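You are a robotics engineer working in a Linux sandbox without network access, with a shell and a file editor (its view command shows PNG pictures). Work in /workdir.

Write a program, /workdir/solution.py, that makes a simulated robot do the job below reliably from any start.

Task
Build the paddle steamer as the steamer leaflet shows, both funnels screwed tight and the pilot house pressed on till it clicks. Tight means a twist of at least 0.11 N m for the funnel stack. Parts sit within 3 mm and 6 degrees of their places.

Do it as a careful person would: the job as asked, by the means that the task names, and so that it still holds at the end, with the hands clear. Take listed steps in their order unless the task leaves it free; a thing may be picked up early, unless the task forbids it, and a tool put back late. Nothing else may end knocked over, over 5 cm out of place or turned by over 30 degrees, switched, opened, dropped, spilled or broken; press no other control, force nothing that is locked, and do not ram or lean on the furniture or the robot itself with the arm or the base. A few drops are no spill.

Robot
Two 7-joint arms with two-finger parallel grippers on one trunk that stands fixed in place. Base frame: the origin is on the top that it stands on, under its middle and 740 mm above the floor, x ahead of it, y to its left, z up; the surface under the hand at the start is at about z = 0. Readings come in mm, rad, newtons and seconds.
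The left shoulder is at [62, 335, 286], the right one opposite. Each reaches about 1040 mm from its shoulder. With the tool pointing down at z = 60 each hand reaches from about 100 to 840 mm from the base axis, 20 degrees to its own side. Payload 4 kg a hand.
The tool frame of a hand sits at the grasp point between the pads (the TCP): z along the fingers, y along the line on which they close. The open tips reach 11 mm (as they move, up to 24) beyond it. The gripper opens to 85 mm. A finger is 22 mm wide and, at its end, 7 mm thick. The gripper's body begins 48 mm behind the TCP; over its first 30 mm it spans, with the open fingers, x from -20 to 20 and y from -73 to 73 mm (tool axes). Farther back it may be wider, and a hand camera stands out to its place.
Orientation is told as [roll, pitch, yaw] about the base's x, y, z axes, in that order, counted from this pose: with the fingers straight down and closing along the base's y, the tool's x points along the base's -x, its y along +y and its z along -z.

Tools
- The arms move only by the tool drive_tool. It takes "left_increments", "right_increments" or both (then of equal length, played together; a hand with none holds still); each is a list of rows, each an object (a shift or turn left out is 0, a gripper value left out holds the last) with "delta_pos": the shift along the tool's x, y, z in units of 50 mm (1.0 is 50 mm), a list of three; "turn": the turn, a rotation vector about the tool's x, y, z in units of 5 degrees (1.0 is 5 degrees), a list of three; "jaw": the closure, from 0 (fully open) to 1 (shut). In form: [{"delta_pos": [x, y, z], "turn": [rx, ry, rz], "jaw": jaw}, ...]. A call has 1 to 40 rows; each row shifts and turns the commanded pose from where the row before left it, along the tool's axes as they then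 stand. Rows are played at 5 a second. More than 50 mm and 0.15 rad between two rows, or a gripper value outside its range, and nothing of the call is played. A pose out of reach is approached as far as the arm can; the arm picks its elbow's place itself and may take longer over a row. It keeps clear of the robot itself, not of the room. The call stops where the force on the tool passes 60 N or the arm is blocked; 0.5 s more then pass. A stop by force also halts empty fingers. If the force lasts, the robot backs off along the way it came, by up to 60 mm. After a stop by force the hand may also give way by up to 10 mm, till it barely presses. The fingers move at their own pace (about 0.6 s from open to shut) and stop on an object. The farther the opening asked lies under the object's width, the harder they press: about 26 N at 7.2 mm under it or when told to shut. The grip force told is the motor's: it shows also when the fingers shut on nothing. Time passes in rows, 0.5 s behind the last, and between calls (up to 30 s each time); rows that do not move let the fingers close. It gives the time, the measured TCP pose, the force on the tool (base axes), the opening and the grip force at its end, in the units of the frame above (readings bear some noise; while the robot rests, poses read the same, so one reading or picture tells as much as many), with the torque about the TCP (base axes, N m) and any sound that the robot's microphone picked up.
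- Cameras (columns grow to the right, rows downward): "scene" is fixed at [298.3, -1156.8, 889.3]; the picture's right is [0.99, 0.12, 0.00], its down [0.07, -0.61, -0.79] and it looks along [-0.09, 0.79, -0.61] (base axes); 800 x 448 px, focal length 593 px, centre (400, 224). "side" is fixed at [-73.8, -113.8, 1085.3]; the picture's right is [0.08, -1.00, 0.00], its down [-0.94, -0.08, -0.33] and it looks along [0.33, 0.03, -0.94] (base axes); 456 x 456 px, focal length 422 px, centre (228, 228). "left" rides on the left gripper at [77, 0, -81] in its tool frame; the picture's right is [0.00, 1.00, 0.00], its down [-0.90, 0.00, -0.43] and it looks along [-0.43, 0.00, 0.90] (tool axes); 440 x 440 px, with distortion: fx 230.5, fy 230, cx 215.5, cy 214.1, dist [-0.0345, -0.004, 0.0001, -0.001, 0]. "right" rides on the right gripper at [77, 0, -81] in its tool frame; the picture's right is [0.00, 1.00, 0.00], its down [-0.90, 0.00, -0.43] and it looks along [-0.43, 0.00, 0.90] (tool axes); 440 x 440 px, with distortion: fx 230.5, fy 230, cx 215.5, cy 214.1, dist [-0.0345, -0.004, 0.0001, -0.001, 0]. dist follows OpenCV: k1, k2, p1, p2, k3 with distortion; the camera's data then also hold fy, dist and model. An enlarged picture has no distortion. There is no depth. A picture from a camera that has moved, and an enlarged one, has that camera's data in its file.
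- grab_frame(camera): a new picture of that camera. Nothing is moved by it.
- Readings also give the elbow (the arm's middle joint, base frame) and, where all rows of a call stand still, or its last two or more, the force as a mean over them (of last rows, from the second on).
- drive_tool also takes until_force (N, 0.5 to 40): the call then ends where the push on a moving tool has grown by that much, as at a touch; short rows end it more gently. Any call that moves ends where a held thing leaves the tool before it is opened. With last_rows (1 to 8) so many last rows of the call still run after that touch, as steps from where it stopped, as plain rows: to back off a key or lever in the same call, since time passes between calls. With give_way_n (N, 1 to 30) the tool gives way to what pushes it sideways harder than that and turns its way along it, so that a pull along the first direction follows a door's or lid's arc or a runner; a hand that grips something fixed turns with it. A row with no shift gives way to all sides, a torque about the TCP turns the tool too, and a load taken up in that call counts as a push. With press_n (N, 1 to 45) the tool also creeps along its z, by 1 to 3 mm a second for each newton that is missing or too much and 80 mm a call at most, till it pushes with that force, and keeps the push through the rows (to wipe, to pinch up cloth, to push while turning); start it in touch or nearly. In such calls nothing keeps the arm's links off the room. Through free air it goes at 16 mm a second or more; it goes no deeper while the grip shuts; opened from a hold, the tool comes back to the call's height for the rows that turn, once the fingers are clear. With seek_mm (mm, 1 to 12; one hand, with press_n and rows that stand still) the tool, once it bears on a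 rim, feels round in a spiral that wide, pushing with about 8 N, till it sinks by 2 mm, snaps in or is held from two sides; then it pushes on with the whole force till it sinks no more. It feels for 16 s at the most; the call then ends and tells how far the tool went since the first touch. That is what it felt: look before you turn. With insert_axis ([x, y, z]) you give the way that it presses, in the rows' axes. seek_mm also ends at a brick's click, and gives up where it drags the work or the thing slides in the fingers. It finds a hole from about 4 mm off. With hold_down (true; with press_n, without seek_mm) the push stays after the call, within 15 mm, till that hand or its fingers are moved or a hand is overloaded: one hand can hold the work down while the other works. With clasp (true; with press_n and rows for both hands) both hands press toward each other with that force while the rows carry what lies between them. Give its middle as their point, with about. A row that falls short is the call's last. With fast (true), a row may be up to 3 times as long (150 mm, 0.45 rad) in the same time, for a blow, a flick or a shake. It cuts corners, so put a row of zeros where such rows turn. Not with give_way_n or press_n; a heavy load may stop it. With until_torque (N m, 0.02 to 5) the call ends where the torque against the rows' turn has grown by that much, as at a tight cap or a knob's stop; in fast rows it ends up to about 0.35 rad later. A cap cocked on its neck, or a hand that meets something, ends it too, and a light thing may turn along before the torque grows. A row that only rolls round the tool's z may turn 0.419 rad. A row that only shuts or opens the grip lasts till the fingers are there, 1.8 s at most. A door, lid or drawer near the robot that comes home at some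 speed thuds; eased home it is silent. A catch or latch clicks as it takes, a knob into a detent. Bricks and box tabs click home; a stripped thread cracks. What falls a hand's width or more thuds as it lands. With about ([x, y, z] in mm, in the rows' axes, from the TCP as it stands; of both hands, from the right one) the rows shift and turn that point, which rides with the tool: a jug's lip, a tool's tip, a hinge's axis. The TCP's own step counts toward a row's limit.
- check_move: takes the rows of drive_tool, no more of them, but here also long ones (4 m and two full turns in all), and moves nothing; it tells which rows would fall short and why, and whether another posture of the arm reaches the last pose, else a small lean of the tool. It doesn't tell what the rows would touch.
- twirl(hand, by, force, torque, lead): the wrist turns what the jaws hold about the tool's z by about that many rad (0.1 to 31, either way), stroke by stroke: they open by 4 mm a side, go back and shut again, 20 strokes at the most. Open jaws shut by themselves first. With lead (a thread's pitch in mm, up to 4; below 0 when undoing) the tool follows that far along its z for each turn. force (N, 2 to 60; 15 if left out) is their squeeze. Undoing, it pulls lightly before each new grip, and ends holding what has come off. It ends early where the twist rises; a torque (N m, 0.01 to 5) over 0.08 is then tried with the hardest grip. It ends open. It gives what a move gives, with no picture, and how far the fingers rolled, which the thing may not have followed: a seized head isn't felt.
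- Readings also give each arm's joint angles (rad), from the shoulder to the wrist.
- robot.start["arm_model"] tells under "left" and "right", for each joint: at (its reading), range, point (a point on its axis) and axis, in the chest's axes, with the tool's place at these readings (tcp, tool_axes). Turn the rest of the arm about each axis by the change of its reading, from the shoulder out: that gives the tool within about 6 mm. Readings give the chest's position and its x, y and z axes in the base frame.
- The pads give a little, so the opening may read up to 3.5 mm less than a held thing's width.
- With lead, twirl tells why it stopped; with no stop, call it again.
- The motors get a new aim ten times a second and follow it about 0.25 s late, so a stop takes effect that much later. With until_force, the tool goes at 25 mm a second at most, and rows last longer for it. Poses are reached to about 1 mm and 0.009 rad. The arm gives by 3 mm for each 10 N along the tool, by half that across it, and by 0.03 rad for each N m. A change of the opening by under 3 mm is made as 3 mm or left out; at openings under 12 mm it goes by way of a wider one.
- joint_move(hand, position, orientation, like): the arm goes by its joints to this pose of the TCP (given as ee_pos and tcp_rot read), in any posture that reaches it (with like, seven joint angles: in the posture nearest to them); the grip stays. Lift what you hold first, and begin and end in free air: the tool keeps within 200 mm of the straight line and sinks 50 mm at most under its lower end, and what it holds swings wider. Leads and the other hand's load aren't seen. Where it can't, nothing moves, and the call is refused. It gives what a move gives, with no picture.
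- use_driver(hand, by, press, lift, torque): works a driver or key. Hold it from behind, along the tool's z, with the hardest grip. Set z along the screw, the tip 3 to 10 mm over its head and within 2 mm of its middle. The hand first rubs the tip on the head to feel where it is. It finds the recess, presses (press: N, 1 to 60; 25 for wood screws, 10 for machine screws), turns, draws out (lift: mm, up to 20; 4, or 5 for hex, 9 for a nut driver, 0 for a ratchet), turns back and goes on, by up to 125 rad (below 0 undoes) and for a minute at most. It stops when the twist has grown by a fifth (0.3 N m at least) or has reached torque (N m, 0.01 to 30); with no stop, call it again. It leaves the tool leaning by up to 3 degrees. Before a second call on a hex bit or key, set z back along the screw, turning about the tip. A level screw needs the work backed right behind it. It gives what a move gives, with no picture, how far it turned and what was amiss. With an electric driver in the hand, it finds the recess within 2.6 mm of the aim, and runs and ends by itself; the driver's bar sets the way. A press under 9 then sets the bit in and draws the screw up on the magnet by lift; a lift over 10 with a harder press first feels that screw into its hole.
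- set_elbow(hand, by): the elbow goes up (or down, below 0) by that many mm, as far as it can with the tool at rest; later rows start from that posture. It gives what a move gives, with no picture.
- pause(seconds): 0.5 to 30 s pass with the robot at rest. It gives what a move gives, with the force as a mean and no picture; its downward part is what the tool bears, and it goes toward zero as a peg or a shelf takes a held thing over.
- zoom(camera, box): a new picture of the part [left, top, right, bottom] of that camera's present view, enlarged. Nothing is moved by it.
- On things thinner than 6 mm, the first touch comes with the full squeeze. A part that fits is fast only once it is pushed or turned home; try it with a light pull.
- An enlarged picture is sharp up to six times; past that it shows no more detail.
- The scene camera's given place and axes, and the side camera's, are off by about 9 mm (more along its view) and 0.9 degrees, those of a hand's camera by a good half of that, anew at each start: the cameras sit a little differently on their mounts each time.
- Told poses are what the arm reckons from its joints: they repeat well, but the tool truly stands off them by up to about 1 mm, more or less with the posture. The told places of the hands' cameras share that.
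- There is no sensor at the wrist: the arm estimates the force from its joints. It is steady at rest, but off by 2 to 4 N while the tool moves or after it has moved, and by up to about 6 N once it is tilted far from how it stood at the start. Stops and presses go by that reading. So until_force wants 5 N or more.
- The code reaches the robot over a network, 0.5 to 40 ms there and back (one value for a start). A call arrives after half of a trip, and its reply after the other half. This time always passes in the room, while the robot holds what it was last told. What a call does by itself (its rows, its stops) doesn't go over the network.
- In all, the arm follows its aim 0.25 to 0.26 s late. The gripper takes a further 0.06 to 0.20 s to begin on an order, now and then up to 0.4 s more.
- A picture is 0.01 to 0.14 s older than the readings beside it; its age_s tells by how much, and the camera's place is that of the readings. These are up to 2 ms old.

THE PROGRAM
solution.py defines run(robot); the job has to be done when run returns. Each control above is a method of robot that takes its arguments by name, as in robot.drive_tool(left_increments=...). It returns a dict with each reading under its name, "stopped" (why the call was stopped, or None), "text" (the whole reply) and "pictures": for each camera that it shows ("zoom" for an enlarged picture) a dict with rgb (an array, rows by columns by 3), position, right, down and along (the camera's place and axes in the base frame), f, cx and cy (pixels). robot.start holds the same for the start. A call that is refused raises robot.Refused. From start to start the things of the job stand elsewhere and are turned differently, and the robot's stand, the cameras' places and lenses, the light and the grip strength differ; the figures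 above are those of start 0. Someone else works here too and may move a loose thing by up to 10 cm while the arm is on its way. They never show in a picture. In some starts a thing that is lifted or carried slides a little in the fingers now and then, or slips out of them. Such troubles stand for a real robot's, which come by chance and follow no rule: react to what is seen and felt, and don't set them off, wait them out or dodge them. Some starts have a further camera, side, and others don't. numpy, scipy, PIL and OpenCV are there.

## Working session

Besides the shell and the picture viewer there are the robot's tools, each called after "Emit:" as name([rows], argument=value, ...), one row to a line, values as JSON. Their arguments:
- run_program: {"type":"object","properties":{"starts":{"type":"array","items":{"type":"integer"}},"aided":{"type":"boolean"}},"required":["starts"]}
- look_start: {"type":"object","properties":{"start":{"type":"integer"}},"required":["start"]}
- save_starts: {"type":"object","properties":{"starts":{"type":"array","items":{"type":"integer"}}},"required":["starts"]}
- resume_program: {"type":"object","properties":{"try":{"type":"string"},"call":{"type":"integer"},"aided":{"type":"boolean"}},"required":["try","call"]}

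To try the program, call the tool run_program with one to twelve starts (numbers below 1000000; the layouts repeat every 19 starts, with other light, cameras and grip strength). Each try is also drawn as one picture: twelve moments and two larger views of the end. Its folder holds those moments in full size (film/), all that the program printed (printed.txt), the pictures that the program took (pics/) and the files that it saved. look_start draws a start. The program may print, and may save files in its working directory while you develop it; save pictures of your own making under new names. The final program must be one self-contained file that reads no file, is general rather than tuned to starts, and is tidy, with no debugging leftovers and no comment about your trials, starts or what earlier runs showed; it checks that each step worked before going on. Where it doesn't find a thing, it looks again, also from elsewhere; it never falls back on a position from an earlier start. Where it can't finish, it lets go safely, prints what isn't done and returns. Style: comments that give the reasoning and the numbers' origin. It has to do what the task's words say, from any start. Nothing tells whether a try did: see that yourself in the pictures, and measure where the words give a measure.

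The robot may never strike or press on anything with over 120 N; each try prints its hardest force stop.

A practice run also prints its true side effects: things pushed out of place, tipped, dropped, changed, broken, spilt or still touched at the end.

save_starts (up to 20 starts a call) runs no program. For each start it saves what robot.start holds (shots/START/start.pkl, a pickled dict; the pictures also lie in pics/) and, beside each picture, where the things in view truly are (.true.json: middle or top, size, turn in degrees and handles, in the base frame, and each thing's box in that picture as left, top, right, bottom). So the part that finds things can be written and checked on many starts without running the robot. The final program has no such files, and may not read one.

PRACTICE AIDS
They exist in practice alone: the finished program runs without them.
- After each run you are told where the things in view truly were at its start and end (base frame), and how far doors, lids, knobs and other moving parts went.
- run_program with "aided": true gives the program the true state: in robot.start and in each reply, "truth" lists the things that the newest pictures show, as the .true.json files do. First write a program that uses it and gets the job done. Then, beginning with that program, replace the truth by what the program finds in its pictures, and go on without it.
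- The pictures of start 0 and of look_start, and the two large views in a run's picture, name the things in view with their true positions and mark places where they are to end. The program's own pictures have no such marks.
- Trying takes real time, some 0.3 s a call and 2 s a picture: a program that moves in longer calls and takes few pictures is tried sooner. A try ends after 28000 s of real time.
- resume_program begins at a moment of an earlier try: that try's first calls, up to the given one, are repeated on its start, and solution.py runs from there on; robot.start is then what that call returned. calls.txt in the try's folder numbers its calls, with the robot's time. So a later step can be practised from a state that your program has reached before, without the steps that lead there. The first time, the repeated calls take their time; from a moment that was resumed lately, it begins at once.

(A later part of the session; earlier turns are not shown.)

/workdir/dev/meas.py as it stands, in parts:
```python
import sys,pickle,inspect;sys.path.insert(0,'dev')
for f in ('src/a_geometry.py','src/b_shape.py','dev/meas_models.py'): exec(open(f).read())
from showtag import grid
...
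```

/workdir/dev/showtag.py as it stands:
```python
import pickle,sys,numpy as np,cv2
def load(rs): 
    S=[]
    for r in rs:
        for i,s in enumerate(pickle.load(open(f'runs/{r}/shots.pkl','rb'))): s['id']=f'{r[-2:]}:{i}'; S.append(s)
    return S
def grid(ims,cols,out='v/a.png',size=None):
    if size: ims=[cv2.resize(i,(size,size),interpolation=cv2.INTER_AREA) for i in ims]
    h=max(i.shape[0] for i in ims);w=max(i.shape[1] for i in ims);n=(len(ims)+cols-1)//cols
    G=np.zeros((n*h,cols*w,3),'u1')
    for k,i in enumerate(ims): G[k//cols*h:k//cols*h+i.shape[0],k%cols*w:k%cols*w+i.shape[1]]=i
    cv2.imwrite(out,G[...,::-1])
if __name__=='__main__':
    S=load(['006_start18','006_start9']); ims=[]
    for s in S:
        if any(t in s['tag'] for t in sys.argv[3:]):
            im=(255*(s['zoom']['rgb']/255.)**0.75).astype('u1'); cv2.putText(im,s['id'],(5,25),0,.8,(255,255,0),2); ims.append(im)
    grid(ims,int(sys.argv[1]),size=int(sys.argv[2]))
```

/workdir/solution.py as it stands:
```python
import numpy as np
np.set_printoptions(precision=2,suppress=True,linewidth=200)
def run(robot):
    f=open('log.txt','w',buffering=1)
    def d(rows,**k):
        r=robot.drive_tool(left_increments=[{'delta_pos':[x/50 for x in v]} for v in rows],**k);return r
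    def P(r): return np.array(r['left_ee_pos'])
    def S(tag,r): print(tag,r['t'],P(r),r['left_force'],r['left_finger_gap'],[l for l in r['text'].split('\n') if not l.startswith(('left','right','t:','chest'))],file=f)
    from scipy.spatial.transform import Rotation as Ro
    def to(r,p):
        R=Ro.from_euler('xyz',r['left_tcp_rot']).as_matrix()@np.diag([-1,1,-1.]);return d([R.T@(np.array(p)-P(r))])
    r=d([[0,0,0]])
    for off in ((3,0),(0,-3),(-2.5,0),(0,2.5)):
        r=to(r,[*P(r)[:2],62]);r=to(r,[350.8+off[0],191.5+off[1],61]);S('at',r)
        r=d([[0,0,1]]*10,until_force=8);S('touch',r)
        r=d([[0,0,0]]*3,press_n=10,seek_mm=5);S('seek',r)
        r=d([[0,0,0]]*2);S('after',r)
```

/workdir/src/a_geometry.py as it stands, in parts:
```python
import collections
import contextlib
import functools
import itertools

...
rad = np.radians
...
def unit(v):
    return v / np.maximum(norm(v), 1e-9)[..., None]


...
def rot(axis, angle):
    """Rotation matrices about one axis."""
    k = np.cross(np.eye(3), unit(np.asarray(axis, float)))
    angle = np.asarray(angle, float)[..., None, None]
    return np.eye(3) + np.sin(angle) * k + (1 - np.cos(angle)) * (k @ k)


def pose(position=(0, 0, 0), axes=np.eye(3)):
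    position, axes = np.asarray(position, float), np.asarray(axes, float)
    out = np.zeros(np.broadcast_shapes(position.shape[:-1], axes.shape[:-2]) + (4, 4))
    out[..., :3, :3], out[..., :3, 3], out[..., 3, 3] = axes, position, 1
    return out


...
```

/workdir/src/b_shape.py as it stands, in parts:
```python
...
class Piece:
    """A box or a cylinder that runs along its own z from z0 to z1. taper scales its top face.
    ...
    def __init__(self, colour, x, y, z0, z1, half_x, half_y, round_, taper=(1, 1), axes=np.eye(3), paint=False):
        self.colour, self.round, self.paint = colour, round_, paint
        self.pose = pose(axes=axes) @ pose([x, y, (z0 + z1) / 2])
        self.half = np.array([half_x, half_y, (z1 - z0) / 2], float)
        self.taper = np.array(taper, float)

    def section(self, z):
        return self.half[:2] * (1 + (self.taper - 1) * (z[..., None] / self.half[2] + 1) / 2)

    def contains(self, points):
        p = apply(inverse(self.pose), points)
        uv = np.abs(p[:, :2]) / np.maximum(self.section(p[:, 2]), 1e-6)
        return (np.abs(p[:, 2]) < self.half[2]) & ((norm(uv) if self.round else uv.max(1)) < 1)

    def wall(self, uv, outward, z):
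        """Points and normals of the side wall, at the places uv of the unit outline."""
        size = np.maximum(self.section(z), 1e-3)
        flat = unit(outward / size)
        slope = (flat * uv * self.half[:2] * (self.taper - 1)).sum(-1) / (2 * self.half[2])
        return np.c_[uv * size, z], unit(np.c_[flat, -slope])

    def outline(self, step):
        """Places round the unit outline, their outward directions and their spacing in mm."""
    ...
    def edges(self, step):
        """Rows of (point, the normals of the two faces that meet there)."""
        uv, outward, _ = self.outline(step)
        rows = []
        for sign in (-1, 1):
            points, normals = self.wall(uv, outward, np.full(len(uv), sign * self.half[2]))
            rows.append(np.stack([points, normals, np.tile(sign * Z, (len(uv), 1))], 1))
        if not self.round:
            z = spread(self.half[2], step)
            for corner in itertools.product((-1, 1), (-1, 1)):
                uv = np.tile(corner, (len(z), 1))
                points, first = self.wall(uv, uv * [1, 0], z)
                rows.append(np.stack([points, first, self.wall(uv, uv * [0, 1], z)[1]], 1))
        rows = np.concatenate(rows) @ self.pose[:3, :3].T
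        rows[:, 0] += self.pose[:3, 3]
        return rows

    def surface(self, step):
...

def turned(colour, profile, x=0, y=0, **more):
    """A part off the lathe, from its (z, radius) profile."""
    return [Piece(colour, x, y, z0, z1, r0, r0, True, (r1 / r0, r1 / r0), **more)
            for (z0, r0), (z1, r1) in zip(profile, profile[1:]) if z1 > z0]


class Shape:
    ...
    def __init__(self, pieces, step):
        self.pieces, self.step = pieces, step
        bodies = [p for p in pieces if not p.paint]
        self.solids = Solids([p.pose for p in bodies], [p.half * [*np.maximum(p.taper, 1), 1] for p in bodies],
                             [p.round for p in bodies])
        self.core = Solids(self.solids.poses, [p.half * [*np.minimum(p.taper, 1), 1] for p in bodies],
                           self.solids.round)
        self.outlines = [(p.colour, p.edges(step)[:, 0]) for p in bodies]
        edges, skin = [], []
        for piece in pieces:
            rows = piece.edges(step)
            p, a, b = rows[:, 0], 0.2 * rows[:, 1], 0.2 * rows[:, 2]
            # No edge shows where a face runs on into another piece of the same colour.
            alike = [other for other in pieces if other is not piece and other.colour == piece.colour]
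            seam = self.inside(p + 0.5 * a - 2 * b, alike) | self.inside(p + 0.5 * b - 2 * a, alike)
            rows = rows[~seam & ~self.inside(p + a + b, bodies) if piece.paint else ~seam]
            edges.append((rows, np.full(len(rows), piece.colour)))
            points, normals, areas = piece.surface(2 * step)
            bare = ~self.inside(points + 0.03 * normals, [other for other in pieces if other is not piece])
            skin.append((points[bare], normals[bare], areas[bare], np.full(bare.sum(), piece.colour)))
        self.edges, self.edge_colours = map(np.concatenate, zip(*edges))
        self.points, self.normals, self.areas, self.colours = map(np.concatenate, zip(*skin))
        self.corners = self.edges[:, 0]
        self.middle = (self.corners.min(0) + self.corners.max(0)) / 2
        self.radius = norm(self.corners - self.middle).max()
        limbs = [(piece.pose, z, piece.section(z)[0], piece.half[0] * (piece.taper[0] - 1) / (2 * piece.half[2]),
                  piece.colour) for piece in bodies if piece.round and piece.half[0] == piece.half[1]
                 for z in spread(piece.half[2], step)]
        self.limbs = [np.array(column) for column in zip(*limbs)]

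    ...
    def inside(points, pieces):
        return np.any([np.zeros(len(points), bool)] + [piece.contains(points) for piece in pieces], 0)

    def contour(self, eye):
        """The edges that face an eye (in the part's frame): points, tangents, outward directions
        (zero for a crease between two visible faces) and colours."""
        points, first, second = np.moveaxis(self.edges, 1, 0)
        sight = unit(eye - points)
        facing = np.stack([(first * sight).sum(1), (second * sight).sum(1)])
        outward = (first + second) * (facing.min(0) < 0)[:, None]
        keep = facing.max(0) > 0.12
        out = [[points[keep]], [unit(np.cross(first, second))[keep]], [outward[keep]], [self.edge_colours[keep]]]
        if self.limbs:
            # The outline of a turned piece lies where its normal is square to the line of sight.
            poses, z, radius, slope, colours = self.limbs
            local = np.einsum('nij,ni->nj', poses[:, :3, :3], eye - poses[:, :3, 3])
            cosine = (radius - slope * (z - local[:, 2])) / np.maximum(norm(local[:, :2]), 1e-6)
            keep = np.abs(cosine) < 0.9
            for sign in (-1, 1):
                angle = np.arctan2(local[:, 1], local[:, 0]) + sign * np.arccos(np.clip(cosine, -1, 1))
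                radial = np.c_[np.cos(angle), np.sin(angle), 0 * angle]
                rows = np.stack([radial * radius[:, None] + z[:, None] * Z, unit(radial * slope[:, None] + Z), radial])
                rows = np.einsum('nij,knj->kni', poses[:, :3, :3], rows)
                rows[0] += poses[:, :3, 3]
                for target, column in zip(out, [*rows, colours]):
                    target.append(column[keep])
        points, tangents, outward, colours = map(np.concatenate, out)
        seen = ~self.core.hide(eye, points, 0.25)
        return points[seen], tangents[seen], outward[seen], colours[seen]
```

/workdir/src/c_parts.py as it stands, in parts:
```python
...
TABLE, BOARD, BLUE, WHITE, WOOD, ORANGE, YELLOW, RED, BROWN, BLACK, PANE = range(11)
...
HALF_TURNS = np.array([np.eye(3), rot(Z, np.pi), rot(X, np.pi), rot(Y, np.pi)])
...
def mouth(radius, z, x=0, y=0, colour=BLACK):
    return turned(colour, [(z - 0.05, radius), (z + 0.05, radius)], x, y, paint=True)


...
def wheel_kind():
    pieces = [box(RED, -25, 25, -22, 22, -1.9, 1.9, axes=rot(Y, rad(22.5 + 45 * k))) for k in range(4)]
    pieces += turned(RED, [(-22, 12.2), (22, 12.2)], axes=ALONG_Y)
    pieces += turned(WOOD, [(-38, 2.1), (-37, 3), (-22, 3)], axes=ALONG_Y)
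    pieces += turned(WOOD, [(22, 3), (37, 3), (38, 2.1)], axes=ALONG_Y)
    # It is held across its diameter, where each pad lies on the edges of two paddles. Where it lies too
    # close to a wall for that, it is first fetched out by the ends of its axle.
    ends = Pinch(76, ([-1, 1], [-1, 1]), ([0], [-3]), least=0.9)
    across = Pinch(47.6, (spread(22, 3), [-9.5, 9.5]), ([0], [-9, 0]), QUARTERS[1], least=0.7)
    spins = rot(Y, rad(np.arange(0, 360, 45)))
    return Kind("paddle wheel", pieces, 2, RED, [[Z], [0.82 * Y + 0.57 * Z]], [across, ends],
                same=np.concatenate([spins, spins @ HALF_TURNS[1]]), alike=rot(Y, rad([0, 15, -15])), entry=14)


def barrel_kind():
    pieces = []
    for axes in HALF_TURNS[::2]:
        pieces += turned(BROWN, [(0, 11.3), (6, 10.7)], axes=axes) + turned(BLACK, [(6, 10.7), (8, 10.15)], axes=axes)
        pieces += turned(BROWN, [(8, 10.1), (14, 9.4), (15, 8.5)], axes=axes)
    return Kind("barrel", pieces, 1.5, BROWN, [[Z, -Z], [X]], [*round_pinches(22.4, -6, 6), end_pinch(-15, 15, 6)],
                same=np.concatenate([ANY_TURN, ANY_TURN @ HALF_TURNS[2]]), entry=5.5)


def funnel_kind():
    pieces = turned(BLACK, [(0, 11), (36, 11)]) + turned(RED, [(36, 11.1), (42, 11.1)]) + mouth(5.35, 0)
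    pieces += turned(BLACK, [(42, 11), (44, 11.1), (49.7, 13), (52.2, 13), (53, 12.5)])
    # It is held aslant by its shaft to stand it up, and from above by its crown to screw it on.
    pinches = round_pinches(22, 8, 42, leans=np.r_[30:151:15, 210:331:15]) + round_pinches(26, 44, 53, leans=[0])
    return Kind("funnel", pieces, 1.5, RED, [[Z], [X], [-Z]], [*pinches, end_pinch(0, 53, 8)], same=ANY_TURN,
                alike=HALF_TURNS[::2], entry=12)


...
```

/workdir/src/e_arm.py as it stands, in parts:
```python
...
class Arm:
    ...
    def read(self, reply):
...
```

```bash
cd /workdir && cat dev/appendix.py dev/lib.py dev/ev.py dev/build.py; ls runs; ls runs/010_start0 | head -20
```

```text
# ---- development only: logging ----
import pickle, time, traceback
np.set_printoptions(precision=2, suppress=True, linewidth=200)
_LOG, _VIEWS, _EVENTS, _S = open('log.txt', 'w', buffering=1), [], [], dict(t=0, n=0, depth=0, truth=[], quiet=0)
_KINDS = dict(HULL=HULL, TRAY=TRAY, WHEEL=WHEEL, BARREL=BARREL, FUNNEL=FUNNEL, HOUSE=HOUSE, FLAGSTAFF=FLAGSTAFF, SALOON=SALOON, DECK=DECK, BERTH=BERTH, ROOF=ROOF)
def _name(x): return next(k for k, v in _KINDS.items() if v is x or v.shape is x)
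def _say(*a): print(f"{_S['n']:4d} {_S['t']:6.1f} " + ' ' * _S['depth'] + ' '.join(map(str, a)), file=_LOG)
def _sol(s): return s and (s.poses.astype('f4'), s.halves.astype('f4'), s.round)
def _p(T): return f"{T[:3,3].round(1)} zyz{Rotation.from_matrix(T[:3,:3]@rot(Y,1e-6)).as_euler('ZYZ',degrees=True).round(1)}"
def _d(A, B): return (difference(A, B) * [1, 1, 1, 57.3, 57.3, 57.3]).round(2)
def _show(x):
    if isinstance(x, Thing): return f"{_name(x.kind)}@{x.middle.round()}"
    if isinstance(x, Kind): return _name(x)
    if isinstance(x, Arm): return x.name
    if isinstance(x, Plan): return f"plan {x.arm.name} cost {x.cost:.1f} w{x.width} tip{(x.tool@[0,0,tip_reach(x.width),1])[:3].round(1)} tilt{tilt(x.tool):.0f} {'direct' if x.goal is None else _p(x.goal)}"
    if isinstance(x, np.ndarray): return _p(x) if x.shape == (4, 4) else str(x.round(3)) if x.size < 8 else '..'
    if isinstance(x, (list, Solids, dict)): return '..'
    return f"{x:.2f}" if isinstance(x, float) else str(x)
_View = View
class View(_View):
    def __init__(self, arm, picture, screen):
        _View.__init__(self, arm, picture, screen)
        self.index = len(_VIEWS)
        _VIEWS.append(dict(arm=arm.name, tool=arm.tool, picture={k: v for k, v in picture.items() if k != 'rgb'}, screen=_sol(screen), n=_S['n']))
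_fit, _support, _find = fit, support, find
def fit(shape, T, views, span, others, prior=None, ground=None, calibrate=False):
    cal = {v.arm.name: (v.arm.camera_error, v.arm.balance) for v in views}
    out = _fit(shape, T, views, span, others, prior, ground, calibrate)
    _S['fit'] = f"e{len(_EVENTS)} fit {_name(shape)} v{views[0].index}-{views[-1].index} span{span:.0f} moved{_d(out[0], T)} share {out[1]:.2f}"
    _EVENTS.append(dict(kind=_name(shape), T=T, views=[v.index for v in views], span=span, others=_sol(others), prior=prior, ground=_sol(ground), calibrate=calibrate, out=out, cal=cal))
    if calibrate: _say(_S['fit'], views[-1].arm.camera_error * [1, 1, 1, 57.3, 57.3, 57.3])
    return out
def support(kind, T, share, views, others):
    out = _support(kind, T, share, views, others)
    seen, matched = paint_seen(kind.shape, T, views, others)
    _say('~' * _S['quiet'] + _S['fit'], f"merit {out:.2f}", ' '.join(f"{i}:{b/a:.2f}" for i, (a, b) in enumerate(zip(seen, matched)) if a > .04 * seen.sum()))
    return out
def find(kind, views, known, room, rng):
    _S['quiet'] += 1
    T = _find(kind, views, known, room, rng)
    _S['quiet'] -= 1
    _EVENTS.append(dict(find=_name(kind), views=[v.index for v in views], known=[(_name(t.kind), t.pose) for t in known], room=_sol(room), out=T, cal={v.arm.name: (v.arm.camera_error, v.arm.balance) for v in views}))
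    _say(f"e{len(_EVENTS)-1} find", _name(kind), None if T is None else f"{Thing(kind, T).middle.round(1)} {_p(T)}")
    return T
_call = Robot.call
def call(self, control, **arguments):
    _S['n'] += 1
    arm = next(a for a in self.arms if a.name in (arguments.get('hand'), arguments.get('camera')) or a.name + '_increments' in arguments)
    try: reply = _call(self, control, **arguments)
    except Trouble as e:
        _say('REFUSED', e); raise
    _S['t'] = reply.get('t', _S['t'])
    if control != 'zoom':
        extra = {k: v for k, v in arguments.items() if k not in ('hand', 'position', 'orientation', 'like') and 'incr' not in k}
        odd = [l for l in reply['text'].split('\n') if not l.startswith(('left_', 'right_', 't:', 'chest'))]
        _say('>', control, arm.name[0], len(arguments.get(arm.name + '_increments', [])), extra or '', arm.tool[:3, 3], f"tilt{tilt(arm.tool):.0f} gap{arm.gap:.1f} F{arm.force} M{arm.moment}",
             f"err{_d(arm.tool, _S['aim'])}" if control == 'drive_tool' and 'aim' in _S else '', reply['stopped'] or '', '|', ' / '.join(odd)[:600])
        _S.setdefault('keys', set()).update(reply)
    return reply
Robot.call = call
_drive = Robot.drive
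def drive(self, arm, *tools, **k):
    _S['aim'] = tools[-1]
    try: return _drive(self, arm, *tools, **k)
    finally: del _S['aim']
Robot.drive = drive
def _wrap(cls, name):
    f = getattr(cls, name)
    def g(self, *a, **k):
        _say('#', name, *map(_show, a)); _S['depth'] += 1; t0 = time.process_time()
        try: out = f(self, *a, **k)
        except Exception as e:
            if not hasattr(e, 'said'): _say('!!', name, type(e).__name__, e); e.said = 1
            raise
        finally: _S['depth'] -= 1
        if out is not None: _say('=', name, _show(out), f"cpu{time.process_time()-t0:.0f}")
        return out
    setattr(cls, name, g)
for _n in ('calibrate', 'search', 'regain', 'park'): _n != 'park' and _wrap(Scout, _n)
for _n in [n for n in vars(Builder) if not n.startswith('_') and n not in ('lower', 'over', 'find_hull')]: _wrap(Builder, _n)
_run = run
def run(robot):
    try: _run(robot)
    except Exception:
        _say(traceback.format_exc()); print(traceback.format_exc()[-600:])
    finally:
        _say('keys', [k for k in _S.get('keys', ()) if not k.startswith(('left', 'right'))], 'cpu', time.process_time())
        pickle.dump(dict(views=_VIEWS, events=_EVENTS), open('events.pkl', 'wb'))
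import sys,pickle,glob,time,json,os;sys.path.insert(0,'/workdir/dev')
for _f in sorted(glob.glob('/workdir/src/*.py')): exec(compile(open(_f).read(),_f,'exec'))
from showtag import grid
np.set_printoptions(precision=2,suppress=True,linewidth=200)
RUNS=sorted(glob.glob('/workdir/runs/00[89]_*'))
KINDS={'steamer hull':HULL,'saloon block':SALOON,'promenade deck':DECK,'berth block':BERTH,'steamer roof':ROOF,'paddle wheel':WHEEL,'toy barrel':BARREL,'toy flagstaff':FLAGSTAFF,'funnel stack':FUNNEL,'pilot house':HOUSE,'fittings board':TRAY,'deck board':TRAY}
def loadviews(r):
    n=int(r.split('start')[1]);st=pickle.load(open(f'/workdir/shots/{n%19}/start.pkl','rb'));arms={h:Arm(st,h) for h in ('left','right')};out=[];last=None
    for a in arms.values(): a.joints=PARKED.copy();a.tool=a.forward(a.joints)[2]
    for s in pickle.load(open(r+'/shots.pkl','rb')):
        a=arms[s['hand']]
        if np.abs(a.joints-s['q']).max()>.01: a.tool=pose(*s['pose']);a.joints=np.array(s['q'])
        a.gap=s['gap'];v=View(a,s['zoom'],arms['left'].column+arms['right'].column);v.tag=s['tag'];out.append(v)
    for a in arms.values(): a.balance=colour_balance([v for v in out if v.arm is a and v.tag=='tile'])
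    return arms,out,pickle.load(open(r+'/truth.pkl','rb'))
def overlay(v,items,k=1,gamma=.8,crop=None):
    im=(255*(v.rgb/255.)**gamma).astype('u1');im=cv2.resize(im,None,fx=k,fy=k,interpolation=2)
    for sh,T in items:
        m=v.edges(sh,T,1,Solids())
        if m is None: continue
        for u in v.project(m[0])[0]: cv2.circle(im,tuple(int(x) for x in ((u+.5)*k-.5)*16),10,(0,255,255),-1,cv2.LINE_AA,4)
    return im
KS=dict(HULL=HULL, TRAY=TRAY, WHEEL=WHEEL, BARREL=BARREL, FUNNEL=FUNNEL, HOUSE=HOUSE, FLAGSTAFF=FLAGSTAFF, SALOON=SALOON, DECK=DECK, BERTH=BERTH, ROOF=ROOF)
def dd(A,B): return (difference(A,B)*[1,1,1,57.3,57.3,57.3]).round(2)
class Run:
    def __init__(s,name):
        s.dir=sorted(glob.glob(f'/workdir/runs/*{name}'))[-1];d=pickle.load(open(s.dir+'/events.pkl','rb'));s.V,s.E=d['views'],d['events']
        s.files=sorted(glob.glob(s.dir+'/pics/*_zoom.png'),key=lambda f:int(os.path.basename(f).split('_')[0]));s.n=int(s.dir.split('start')[1])
        st=pickle.load(open(f'/workdir/shots/{s.n%19}/start.pkl','rb'));s.arms={h:Arm(st,h) for h in ('left','right')};s.cache={}
        for e in s.E:
            for h,(c,b) in e['cal'].items(): s.arms[h].camera_error,s.arms[h].balance=c,b
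    def view(s,i):
        if i not in s.cache:
            d=s.V[i];a=s.arms[d['arm']];a.tool=d['tool'];s.cache[i]=View(a,dict(d['picture'],rgb=cv2.imread(s.files[i])[...,::-1].copy()),Solids(*d['screen']))
        return s.cache[i]
    def args(s,k):
        e=s.E[k]
        return KS[e['kind']].shape,e['T'],[s.view(i) for i in e['views']],e['span'],Solids(*e['others']),e['prior'],e['ground'] and Solids(*e['ground'])
    def draw(s,k,which=None,T=None,z=1):
        e=s.E[k];out=[]
        for i in (e['views'] if which is None else np.array(e['views'])[which]):
            v=s.view(i);im=(255*(v.rgb/255.)**.75).astype('u1');im=cv2.resize(im,None,fx=z,fy=z,interpolation=2)
            if 'find' in e: items=[(KS[n].shape,P,Solids()) for n,P in e['known']]+([(KS[e['find']].shape,e['out'],Solids())] if e['out'] is not None else [])
            else: items=[(KS[e['kind']].shape,e['out'][0] if T is None else T,Solids(*e['others']))]
            for sh,P,o in items:
                m=v.edges(sh,P,1,o)
                if m is None: continue
                for u,off,w,sc in zip(v.project(m[0])[0],m[2],m[3],m[4]): cv2.circle(im,tuple(int(x) for x in ((u+.5)*z-.5)*16),16,(0,255,255) if abs(off)<max(sc,.4) and w>.2 else (255,0,255),-1,cv2.LINE_AA,4)
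            cv2.putText(im,f'e{k} v{i}',(4,16),0,.55,(255,255,0),1);out.append(im)
        return out
# usage: ev.py cols run e12 e13:-1 v44 [run2 ...]
exec(open('/workdir/dev/lib.py').read())
ims=[]
for a in sys.argv[2:]:
    if 'start' in a: R=Run(a)
    elif a[0]=='e': k,*w=a[1:].split(':');ims+=R.draw(int(k),[int(x) for x in w] or None)
    else: ims.append((255*(R.view(int(a[1:])).rgb/255.)**.75).astype('u1'))
grid(ims,int(sys.argv[1]),size=int(os.environ.get('S',0)) or None)
import glob,sys
s=''.join(open(f).read().rstrip('\n')+'\n'+('\n' if not f.endswith('i_build.py') else '') for f in sorted(glob.glob('/workdir/src/*.py')))
import re
s=re.sub(r'\n{4,}','\n\n\n',s)
if 'final' not in sys.argv:
    s+=open('/workdir/dev/appendix.py').read()
    for f in sys.argv[1:]: s+=open(f).read()
compile(s,'solution.py','exec');open('/workdir/solution.py','w').write(s);print(len(s.splitlines()),'lines')
002_start0
003_start0
004_start0
005_start18
006_start18
006_start9
007_start19
007_start20
007_start28
008_start38
008_start39
008_start40
008_start41
008_start42
008_start43
008_start44
008_start45
008_start46
008_start47
008_start48
008_start49
009_start50
009_start51
009_start52
009_start53
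009_start54
009_start55
009_start56
010_start0
010_start2
011_start2
012_start2
calls.txt
events.pkl
film
film.png
log.txt
pics
printed.txt
solution.py
```

```bash
cd /workdir && sed 's/ | left joints.*//' runs/010_start2/log.txt | grep -v '~' | cut -c1-260 | tail -75
```

```text
  59   87.8  = plan plan left cost 4.6 w22.4 tip[ 0. -0. -5.] tilt0 direct cpu1
  59   87.8  # reach BARREL@[386. 436.  22.] plan left cost 4.6 w22.4 tip[ 0. -0. -5.] tilt0 direct
  60  121.1   > joint_move l 0  [386.1 435.8 147.3] tilt1 gap85.0 F[-1.4  0.  -0.4] M[-0.12 -0.09  0.05]   | 
  61  121.1   e138 fit BARREL v36-36 span6 moved[ 0.75 -0.45  2.97 -0.25 -0.17  0.04] share 0.88 merit 1.36 8:0.96 9:0.77
  62  124.9   > drive_tool l 16 {'until_force': 12.0} [386.7 435.1  69.5] tilt1 gap38.8 F[-1.1  0.2 -0.2] M[-0.12 -0.19  0.17] err[-0.09  0.1  -1.5   0.22  0.26 -0.03] 
  63  124.9   e139 fit BARREL v37-37 span3 moved[-0.25  0.24  0.27  0.65  0.07  0.3 ] share 0.93 merit 1.40 8:0.95 9:0.89
  63  124.9   e140 fit BARREL v36-37 span1 moved[ 0.07 -0.11  0.22 -0.06 -0.01  0.24] share 0.92 merit 1.39 8:0.95 9:0.85
  64  125.7   > drive_tool l 1  [386.6 435.   70.5] tilt1 gap38.8 F[-1.  -0.9 -1.1] M[-0.02 -0.12  0.15] err[-0.04  0.06  1.    0.   -0.18 -0.06] 
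  65  127.4   > drive_tool l 6 {'until_force': 12.0} [386.4 434.7  42.4] tilt1 gap38.8 F[-1.5 -0.4  0.5] M[-0.01  0.    0.13] err[-0.24 -0.24 -1.25  0.04 -0.02 -0.06] 
  66  127.4   e141 fit BARREL v38-38 span3 moved[-0.24  0.16 -0.8  -0.57 -0.24  0.05] share 0.83 merit 1.29 8:0.93 9:0.95
  66  127.4   e142 fit BARREL v36-38 span1 moved[ 0.13 -0.18  0.4   0.34  0.18  0.01] share 0.89 merit 1.36 8:0.95 9:0.86
  66  127.4  = reach True cpu0
  66  127.4  # grasp left BARREL@[386. 435.  25.] 22.40
  67  128.6   > drive_tool l 1  [386.5 434.7  42.6] tilt1 gap22.0 F[-1.3 -0.3  0.7] M[-0.02  0.01  0.13]  
  68  129.9  > drive_tool l 4  [387.  435.   58.2] tilt1 gap22.0 F[-0.8 -0.1 -0.1] M[-0.08 -0.04  0.07] err[ 0.5   0.3   0.6  -0.03 -0.16 -0.06] 
  69  131.6  > drive_tool l 6  [386.7 434.6 169.5] tilt1 gap22.0 F[-2.6 -1.  -0.3] M[-0.03 -0.37  0.09] err[-0.3  -0.4  -0.12  0.    0.    0.  ] 
  69  131.6  # check_grip left
  70  131.6   e143 fit BARREL v39-39 span2 moved[ 0.31  0.37 -0.24 -0.51 -0.69  0.  ] share 0.65 merit 0.90 8:0.47 9:0.84
  70  131.6  # fit_on left [106.   16.   33.5] zyz[0. 0. 0.]
  71  134.4   > joint_move l 0  [349.3 191.8 169.7] tilt1 gap22.0 F[-0.8  1.2 -0.1] M[-0.21  0.    0.09]   | 
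  72  135.6   > joint_move l 0  [417.3 229.9 169.5] tilt1 gap22.0 F[-1.4 -0.5 -0.4] M[-0.02 -0.06  0.14]   | 
  74  135.6   e144 fit HULL v40-41 span6 moved[ 1.85 -1.85  0.16 -0.07  0.08  0.04] share 0.98 merit 1.46 2:0.97
  75  137.1   > joint_move l 0  [349.2 192.4 169.9] tilt1 gap22.0 F[-1.1 -1.4  0.1] M[ 0.03 -0.14  0.13]   | 
  75  137.1   # check_grip left
  76  137.1    e145 fit BARREL v42-42 span2 moved[ 0.83 -1.32 -0.96  0.33  0.15 -0.  ] share 0.66 merit 0.92 8:0.47 9:0.94
  77  137.1   e146 fit HULL v40-41 span2 moved[ 0.  0. -0.  0.  0. -0.] share 0.98 merit 1.46 2:0.97
  78  142.1   > drive_tool l 22 {'until_force': 12.0} [351.5 191.6  64.1] tilt1 gap22.0 F[ 0.8 -2.   0.5] M[0.22 0.11 0.06] err[ 0.86  0.37  0.58  0.23  0.12 -0.02] 
  78  142.1   # check_grip left
  79  142.1    e147 fit BARREL v44-44 span2 moved[-0.07  0.18  0.42  0.1   0.    0.  ] share 0.71 merit 0.99 8:0.52 9:0.99
  80  142.1   e148 fit HULL v40-41 span2 moved[-0. -0. -0.  0. -0. -0.] share 0.98 merit 1.46 2:0.97
  80  142.1   # land left [350.7 191.1  61.1] zyz[150.9 179.3  31.3]
  81  143.1    > drive_tool l 2  [351.1 191.5  60.8] tilt0 gap22.0 F[-0.8 -0.9  1.2] M[ 0.05 -0.02  0.15] err[ 0.39  0.42 -0.3  -0.03 -0.28 -0.07] 
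  82  143.8    > drive_tool l 1  [350.8 190.7  62. ] tilt1 gap22.0 F[-1.5 -0.6  0.9] M[ 0.   -0.18  0.14] err[ 0.09 -0.38  0.9  -0.46  0.    0.04] 
  83  144.5    > drive_tool l 1  [350.1 191.3  60.9] tilt1 gap22.0 F[-1.   0.9 -0.4] M[-0.26 -0.19  0.1 ] err[-0.61  0.22 -0.2   0.33  0.12 -0.07] 
  84  145.2    > drive_tool l 1  [350.8 190.5  60.8] tilt1 gap22.0 F[-1.1 -0.4  0.3] M[-0.05 -0.14  0.04] err[ 0.09 -0.58 -0.3   0.33  0.12  0.04] 
  84  145.2   # feel_down left [350.7 191.1  52.6] zyz[150.9 179.3  31.3] 5.50 -1.50
  85  147.7    > drive_tool l 10 {'until_force': 8.0} [351.2 192.   52.7] tilt1 gap22.0 F[-1.3  0.4  4.9] M[0.02 0.06 0.19] err[ 0.49  0.92  1.6  -0.33  0.01  0.04] 
  85  147.7   = feel_down 0.10 cpu0
  85  147.7  = fit_on [106.   16.   33.5] zyz[-135.    0.    0.] cpu0
  85  147.7  # let_go left
  86  149.3   > drive_tool l 1  [351.1 192.1  52.7] tilt1 gap38.8 F[-0.2  0.  -0.1] M[-0.02  0.04  0.18]  
  86  149.3  # inspect left BARREL@[352. 191.  34.] [106.   16.   33.5] zyz[-135.    0.    0.]
  87  151.0   > drive_tool l 6  [350.6 191.9 158.5] tilt1 gap38.8 F[-0.5 -0.6 -1.5] M[-0.09 -0.03  0.1 ] err[-0.5  -0.2  -0.76 -0.02 -0.08 -0.  ] 
  88  152.4   > joint_move l 0  [350.1 191.8 218.3] tilt1 gap38.8 F[-0.4  0.  -0.5] M[-0.09  0.01  0.02]   | 
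  89  159.8   > joint_move l 0  [319.7 340.5 191.6] tilt44 gap38.8 F[-1.4 -2.8 -0.9] M[ 0.14 -0.28  0.35]   | 
  92  159.8   e149 fit HULL v46-48 span4 moved[ 0.45  0.18  0.38 -0.03 -0.12  0.01] share 0.96 merit 1.45 2:0.99 4:0.82
  92  159.8   e150 fit BARREL v46-48 span4 moved[-1.29  2.91  1.12  2.63  0.85  0.  ] share 0.73 merit 1.05 8:0.66 9:0.56
  92  159.8  = inspect [ 0.32  3.17  1.13  0.05 -0.01  0.  ] cpu0
  92  159.8 # build_in BARREL [106.  -16.   33.5] zyz[0. 0. 0.]
  92  159.8  # plan BARREL@[297. 537.  23.] [106.  -16.   33.5] zyz[0. 0. 0.]
  92  159.8  = plan plan left cost 4.8 w22.4 tip[ 0.  0. -5.] tilt0 direct cpu1
  92  159.8  # reach BARREL@[297. 537.  23.] plan left cost 4.8 w22.4 tip[ 0.  0. -5.] tilt0 direct
  93  162.0   > joint_move l 0  [320.3 341.3 252.5] tilt44 gap38.8 F[-0.6 -2.1 -2.3] M[-0.05 -0.04  0.21]   | 
  94  164.4   > joint_move l 0  [296.1 537.2 160.5] tilt2 gap38.8 F[-0.9 -0.7  0.2] M[ 0.13 -0.06  0.09]   | 
  95  164.4   e151 fit BARREL v49-49 span6 moved[-0.64  2.13  2.3   1.11  2.68  0.17] share 0.52 merit 0.90 8:0.75 9:0.82
  96  168.6   > drive_tool l 18 {'until_force': 12.0} [295.8 539.3  71.7] tilt1 gap38.8 F[-0.1 -0.1  0.2] M[-0.09  0.02  0.15] err[-0.43  0.05 -0.7   0.04 -0.23 -0.02] 
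  97  168.6   e152 fit BARREL v50-50 span3 moved[ 0.16  0.1   0.45 -0.48 -0.78 -0.14] share 0.86 merit 1.27 8:0.82 9:0.87
  97  168.6   e153 fit BARREL v49-50 span1 moved[-0.02  0.01 -0.06  0.24  0.26 -0.02] share 0.71 merit 1.10 8:0.78 9:0.85
  98  169.4   > drive_tool l 1  [297.  539.8  71.8] tilt0 gap38.8 F[-1.4  0.6 -0.6] M[-0.22 -0.2   0.07] err[ 0.81  0.37  0.1  -0.11 -0.04 -0.25] 
  99  171.1   > drive_tool l 6 {'until_force': 12.0} [296.1 538.4  44. ] tilt0 gap38.8 F[-0.8 -1.1  0.3] M[-0.03  0.06  0.09] err[-0.09 -1.03  0.05 -0.    0.31 -0.02] 
 100  171.1   e154 fit BARREL v51-51 span3 moved[-0.18  0.18 -0.34 -0.98 -0.68  0.09] share 0.85 merit 1.29 8:0.87 9:0.88
 100  171.1   e155 fit BARREL v49-51 span1 moved[-0.02  0.04 -0.01  0.37  0.24 -0.17] share 0.76 merit 1.15 8:0.81 9:0.50
 101  171.9   > drive_tool l 1  [295.6 540.8  44.4] tilt1 gap38.8 F[-0.8 -0.7 -0.8] M[-0.06  0.    0.07] err[-0.24  0.94  0.4   0.05 -0.17  0.06] 
 102  172.7   > drive_tool l 1 {'until_force': 12.0} [295.7 539.1  43. ] tilt1 gap38.8 F[ 0.5 -1.4 -1.2] M[-0.01  0.13  0.09] err[-0.14 -0.76 -0.6  -0.02 -0.07  0.06] 
 102  172.7  = reach True cpu0
 102  172.7  # grasp left BARREL@[296. 540.  25.] 22.40
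 103  173.8   > drive_tool l 1  [296.7 540.   44.2] tilt1 gap22.0 F[ 0.  -0.5  0.2] M[0.02 0.   0.07]  
 104  175.1  > drive_tool l 4  [296.2 539.8  58.6] tilt1 gap22.0 F[-0.7 -1.3  0.5] M[-0.06 -0.01  0.  ] err[-0.5  -0.2  -0.6  -0.06  0.1  -0.  ] 
 105  176.8  > drive_tool l 6  [296.1 539.8 171.5] tilt1 gap22.0 F[-2.  -0.3  0.5] M[-0.1 -0.3  0.1] err[-0.1   0.    0.1   0.16 -0.03  0.  ] 
 105  176.8  # check_grip left
 106  176.8   e156 fit BARREL v52-52 span2 moved[ 1.09  0.88  0.3   0.37 -0.74  0.01] share 0.44 merit 0.00 8:0.31 9:0.98
 106  176.8   e157 fit BARREL v52-52 span5 moved[ -9.53  16.49  26.19 -27.64 -17.69  -1.  ] share 0.40 merit 0.00 8:0.18 9:0.41
 106  176.8   e158 fit BARREL v52-52 span10 moved[ -9.91  17.29  27.06 -27.3  -17.84  -0.31] share 0.49 merit 0.00 8:0.25 9:0.45
 106  176.8   !! check_grip Trouble the barrel is not in the hand as it should be
 106  176.8 keys ['t', 'chest position', 'chest axes', 'text', 'pictures', 'stopped'] cpu 65.684165831
```

```bash
cd /workdir && cat dev/t5.py dev/showtag.py; ls shots | head -30; ls v | head -40
```

```text
exec(open('/workdir/dev/lib.py').read())
W=pickle.load(open('dev/worlds.pkl','rb'));rng=np.random.default_rng(0)
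def truth_pose(t,K):
    R=rot(Z,rad(t['yaw']))
    if t['tilt']>20 and K is not WHEEL: R=R@rot(Y,rad(t['tilt']))
    return pose(np.array(t['centre'])-R@K.shape.middle,R)
for r in RUNS:
    if len(sys.argv)>1 and r[-2:] not in sys.argv[1:]: continue
    n=int(r[-2:]);st=pickle.load(open(f'/workdir/shots/{n%19}/start.pkl','rb'));arms=[Arm(st,h) for h in ('left','right')]
    for a in arms: a.joints=PARKED.copy();a.tool=a.forward(a.joints)[2]
    room=TRUNK+Solids(*[x[2:] for x in W[r][0]]);KS=list(KINDS.values());things=[];found=[(KS[i],T) for i,T in W[r][1]]
    for t in pickle.load(open(r+'/truth.pkl','rb')):
        K=KINDS.get(t['name'])
        if K is None: continue
        th=Thing(K,truth_pose(t,K))
        if t['tilt']>20:
            c=[T for k,T in found if k is K and norm(Thing(k,T).middle-t['centre'])<8]
            if c: th=Thing(K,c[0]);th.pose=shifted(th.pose,t['centre']-th.middle)
        th.pose=tidied(K,th.pose);things.append(th)
    hull=[t for t in things if t.kind is HULL][0];row=[];t0=time.time()
    for K,seat in STEPS:
        th=[t for t in things if t.kind is K and t.seat is None][0]
        for k in range(3):
            top=max(apply(t.pose,t.kind.shape.corners)[:,2].max() for t in things)
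            S=room+solids_of(t for t in things if t is not th)
            def plan(goals,costs,tl):
                ps=[best_plan(a,th,goals,costs,S+b.body(PARKED),top,tl,rng) for a,b in (arms,arms[::-1])]
                return min([p for p in ps if p],key=lambda p:p.cost,default=None)
            goals=hull.pose@pose(seat)@K.same
            p=None if rest_of(K,th.pose)[0] else plan(goals,np.zeros(len(goals)),(47,1 if K is FUNNEL else 47));direct=p is not None
            for rank in range(rest_of(K,th.pose)[0]+1):
                if not p: p=plan(*free_places(th,rank,things,room,arms),(62,62))
            if not p and len(sys.argv)>1:
                G,w,c=grips(K);P=th.pose@G;k=(tilt(P)<62)&(np.abs(P[:,2,1])<.45);print('FAIL',K.name,th.pose,'own floor',S.clearance(apply(th.pose,K.shape.corners)).min(),k.sum());P,w=P[k],w[k]
                o=opening(P,w[0],S)[1]<np.inf;print('hand ok',o.sum(),np.unique(tilt(P[o]).round()),np.unique((P[o][:,:3,2]@th.pose[:3,2]).round(1)))
                for a in arms: print(np.unique((P[o][stroke_costs(a,P[o],w[o],S,top)[1]<np.inf][:,:3,2]@th.pose[:3,2]).round(1)))
            if not p: row.append(K.name[:4]+':FAIL');break
            g=opening((th.pose@p.tool)[None],p.width,S)[0][0];m=(g-p.width)/2;a,b=tilt(th.pose@p.tool),tilt(p.goal@p.tool)
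            if os.environ.get('V'): print(K.name,p.arm.name,round(p.cost,1),(p.tool@[0,0,tip_reach(p.width),1])[:3],p.width,m,int(a),int(b),p.goal[:3,3])
            if p.cost>(8 if direct else 14) or m<5 or direct and max(a,b)>10: row.append(f"{K.name[:4]}:{p.arm.name[0]}{'' if direct else '*'}{p.cost:.1f} m{m:.0f} {a:.0f}/{b:.0f}")
            th.pose=tidied(K,p.goal)
            if direct: break
        th.seat=pose(seat);th.pose=tidied(K,hull.pose@th.seat)
    print(n%19,' | '.join(row),f'{time.time()-t0:.0f}s',flush=True)
import pickle,sys,numpy as np,cv2
def load(rs): 
    S=[]
    for r in rs:
        for i,s in enumerate(pickle.load(open(f'runs/{r}/shots.pkl','rb'))): s['id']=f'{r[-2:]}:{i}'; S.append(s)
    return S
def grid(ims,cols,out='v/a.png',size=None):
    if size: ims=[cv2.resize(i,(size,size),interpolation=cv2.INTER_AREA) for i in ims]
    h=max(i.shape[0] for i in ims);w=max(i.shape[1] for i in ims);n=(len(ims)+cols-1)//cols
    G=np.zeros((n*h,cols*w,3),'u1')
    for k,i in enumerate(ims): G[k//cols*h:k//cols*h+i.shape[0],k%cols*w:k%cols*w+i.shape[1]]=i
    cv2.imwrite(out,G[...,::-1])
if __name__=='__main__':
    S=load(['006_start18','006_start9']); ims=[]
    for s in S:
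        if any(t in s['tag'] for t in sys.argv[3:]):
            im=(255*(s['zoom']['rgb']/255.)**0.75).astype('u1'); cv2.putText(im,s['id'],(5,25),0,.8,(255,255,0),2); ims.append(im)
    grid(ims,int(sys.argv[1]),size=int(sys.argv[2]))
0
1
10
11
12
13
14
15
16
17
18
2
3
4
5
6
7
8
9
a.png
b.png
scenes0.png
scenes1.png
scenes2.png
scenes3.png
```

```bash
cd /workdir && python3 dev/ev.py 3 010_start2 e143 e145 e147 e156 e144 && ls runs/010_start2/film runs/010_start0/film && python3 - <<'E'
import re
t=open('/workdir/runs/010_start0/log.txt').read()
for l in t.split('\n'):
    if 'joints allow' in l: print(l[:700]);break
E
```

```text
runs/010_start0/film:
00_0s.png
01_10s.png
02_24s.png
03_30s.png
04_51s.png
05_57s.png
06_73s.png
07_79s.png
08_126s.png
09_134s.png
10_151s.png
11_157s.png

runs/010_start2/film:
00_0s.png
01_17s.png
02_23s.png
03_41s.png
04_55s.png
05_68s.png
06_84s.png
07_121s.png
08_136s.png
09_151s.png
10_160s.png
11_177s.png
   1    1.4 > drive_tool l 2  [508.3  71.7 354.3] tilt0 gap85.0 F[1.4 0.9 1.7] M[-0.04  0.08 -0.09] err[-0.2  0.5  0.   0.   0.   0. ]  | left joints allow a turn about the tool's z of: [0.698, -6.109]
```

View /workdir/v/a.png

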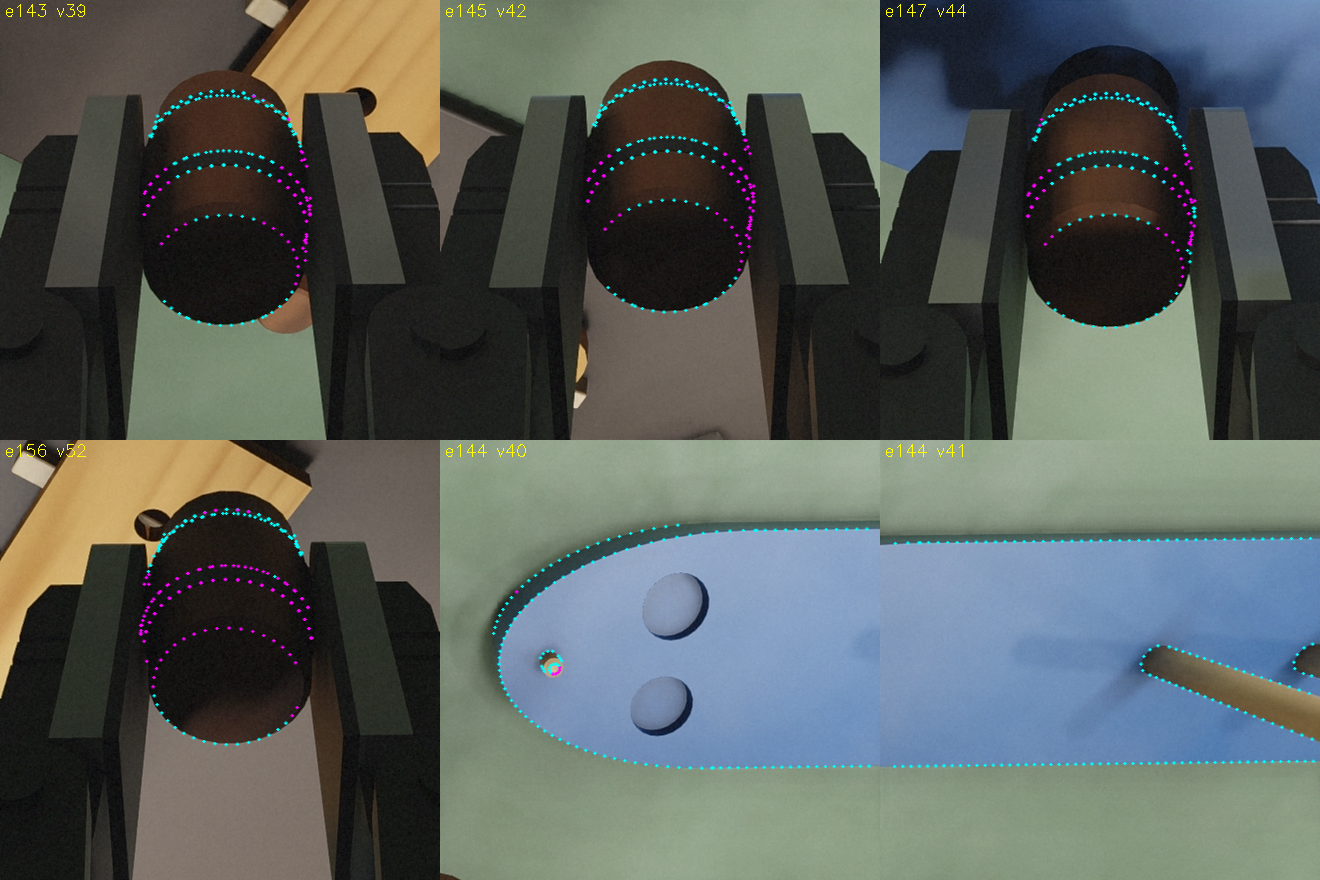

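View /workdir/start0/pics/000_scene.png

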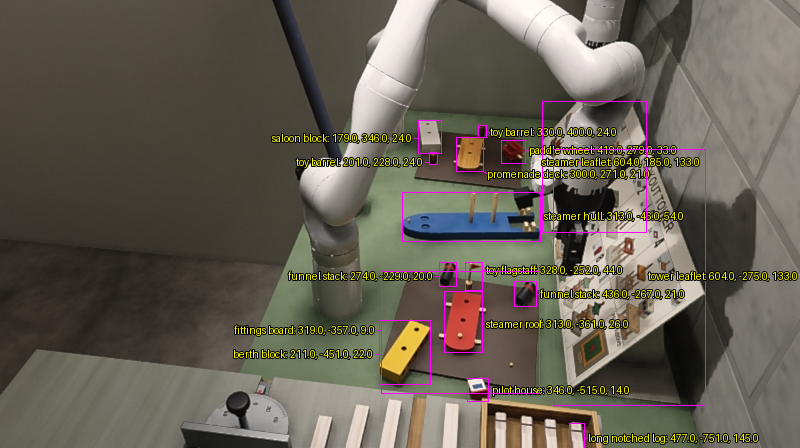

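```bash
cd /workdir && cp -r src /tmp/src_before_ctx2 && python3 - <<'E'
import re
def sub(f,a,b,n=1):
    s=open(f).read()
    assert s.count(a)>=1,(f,a)
    assert n==0 or s.count(a)==n,(f,a,s.count(a))
    open(f,'w').write(s.replace(a,b))
f='src/b_shape.py'
sub(f,'''        self.taper = np.array(taper, float)

''','''        self.taper = np.array(taper, float)
        self.runs_into = {}  # the next sections of a turned part, below (-1) and above (1)

    def at(self, T):
        piece = copy.copy(self)
        piece.pose = T @ self.pose
        return piece

''')
sub(f,'''        """Rows of (point, the normals of the two faces that meet there)."""
        uv, outward, _ = self.outline(step)
        rows = []
        for sign in (-1, 1):
            points, normals = self.wall(uv, outward, np.full(len(uv), sign * self.half[2]))
            rows.append(np.stack([points, normals, np.tile(sign * Z, (len(uv), 1))], 1))
''','''        """Rows of (point, the normals of the two faces that meet there), and which of them are soft:
        mere bends in a turned part, which show only where they form its outline."""
        uv, outward, _ = self.outline(step)
        rows, soft = [], []
        for sign in (-1, 1):
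            points, normals = self.wall(uv, outward, np.full(len(uv), sign * self.half[2]))
            other = self.runs_into.get(sign)
            beyond = other.wall(uv, outward, np.zeros(len(uv)))[1] if other else np.tile(sign * Z, (len(uv), 1))
            rows.append(np.stack([points, normals, beyond], 1))
            soft += [bool(other) and other.colour == self.colour] * len(uv)
''')
sub(f,'''        rows[:, 0] += self.pose[:3, 3]
        return rows
''','''        rows[:, 0] += self.pose[:3, 3]
        return rows, np.pad(soft, (0, len(rows) - len(soft)))
''')
sub(f,'''def turned(colour, profile, x=0, y=0, **more):
    """A part off the lathe, from its (z, radius) profile."""
    return [Piece(colour, x, y, z0, z1, r0, r0, True, (r1 / r0, r1 / r0), **more)
            for (z0, r0), (z1, r1) in zip(profile, profile[1:]) if z1 > z0]
''','''def turned(colours, profile, x=0, y=0, **more):
    """A part off the lathe, from its (z, radius) profile; in one colour, or with one for each section."""
    pieces = [Piece(colour, x, y, z0, z1, r0, r0, True, (r1 / r0, r1 / r0), **more)
              for colour, (z0, r0), (z1, r1) in zip(np.resize(colours, len(profile)), profile, profile[1:])]
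    for below, above in zip(pieces, pieces[1:]):
        below.runs_into[1], above.runs_into[-1] = above, below
    return pieces
''')
sub(f,"p.edges(step)[:, 0])","p.edges(step)[0][:, 0])")
sub(f,'''            rows = piece.edges(step)
''','''            rows, soft = piece.edges(step)
''')
sub(f,'''            rows = rows[~seam & ~self.inside(p + a + b, bodies) if piece.paint else ~seam]
            edges.append((rows, np.full(len(rows), piece.colour)))
''','''            keep = ~self.inside(p + a + b, bodies) if piece.paint else soft | ~seam
            edges.append((rows[keep], soft[keep], np.full(keep.sum(), piece.colour)))
''')
sub(f,"self.edges, self.edge_colours = map","self.edges, self.soft, self.edge_colours = map")
sub(f,'''        keep = facing.max(0) > 0.12
        out = [[points[keep]], [unit(np.cross(first, second))[keep]],''','''        keep = np.where(self.soft, facing.prod(0) < 0, facing.max(0) > 0.12)
        out = [[points[keep]], [unit(np.cross(first, second))[keep]],''')
sub('src/a_geometry.py','import contextlib\n','import contextlib\nimport copy\n')
f='src/c_parts.py'
sub(f,'''    pieces = []
    for axes in HALF_TURNS[::2]:
        pieces += turned(BROWN, [(0, 11.3), (6, 10.7)], axes=axes) + turned(BLACK, [(6, 10.7), (8, 10.15)], axes=axes)
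        pieces += turned(BROWN, [(8, 10.1), (14, 9.4), (15, 8.5)], axes=axes)
''','''    half = [(6, 10.7), (8, 10.15), (14, 9.4), (15, 8.5)]
    pieces = turned([BROWN, BROWN, BLACK, BROWN, BROWN, BLACK, BROWN, BROWN],
                    [(-z, radius) for z, radius in reversed(half)] + [(0, 11.3)] + half)
''')
sub(f,'''    pieces = turned(BLACK, [(0, 11), (36, 11)]) + turned(RED, [(36, 11.1), (42, 11.1)]) + mouth(5.35, 0)
    pieces += turned(BLACK, [(42, 11), (44, 11.1), (49.7, 13), (52.2, 13), (53, 12.5)])
''','''    pieces = turned([BLACK, RED, BLACK, BLACK, BLACK, BLACK],
                    [(0, 11), (36, 11), (42, 11.1), (44, 11.1), (49.7, 13), (52.2, 13), (53, 12.5)]) + mouth(5.35, 0)
''')
sub(f,"rot(Y, rad([0, 15, -15])), entry=14)","rot(Y, rad([0, 15, -15])), entry=19)")
E
grep -n "np.cross(first, second)" src/b_shape.py; python3 dev/ev.py 3 010_start2 e143 e145 e147 e156 e144
```

```text
154:        out = [[points[keep]], [unit(np.cross(first, second))[keep]], [outward[keep]], [self.edge_colours[keep]]]
```

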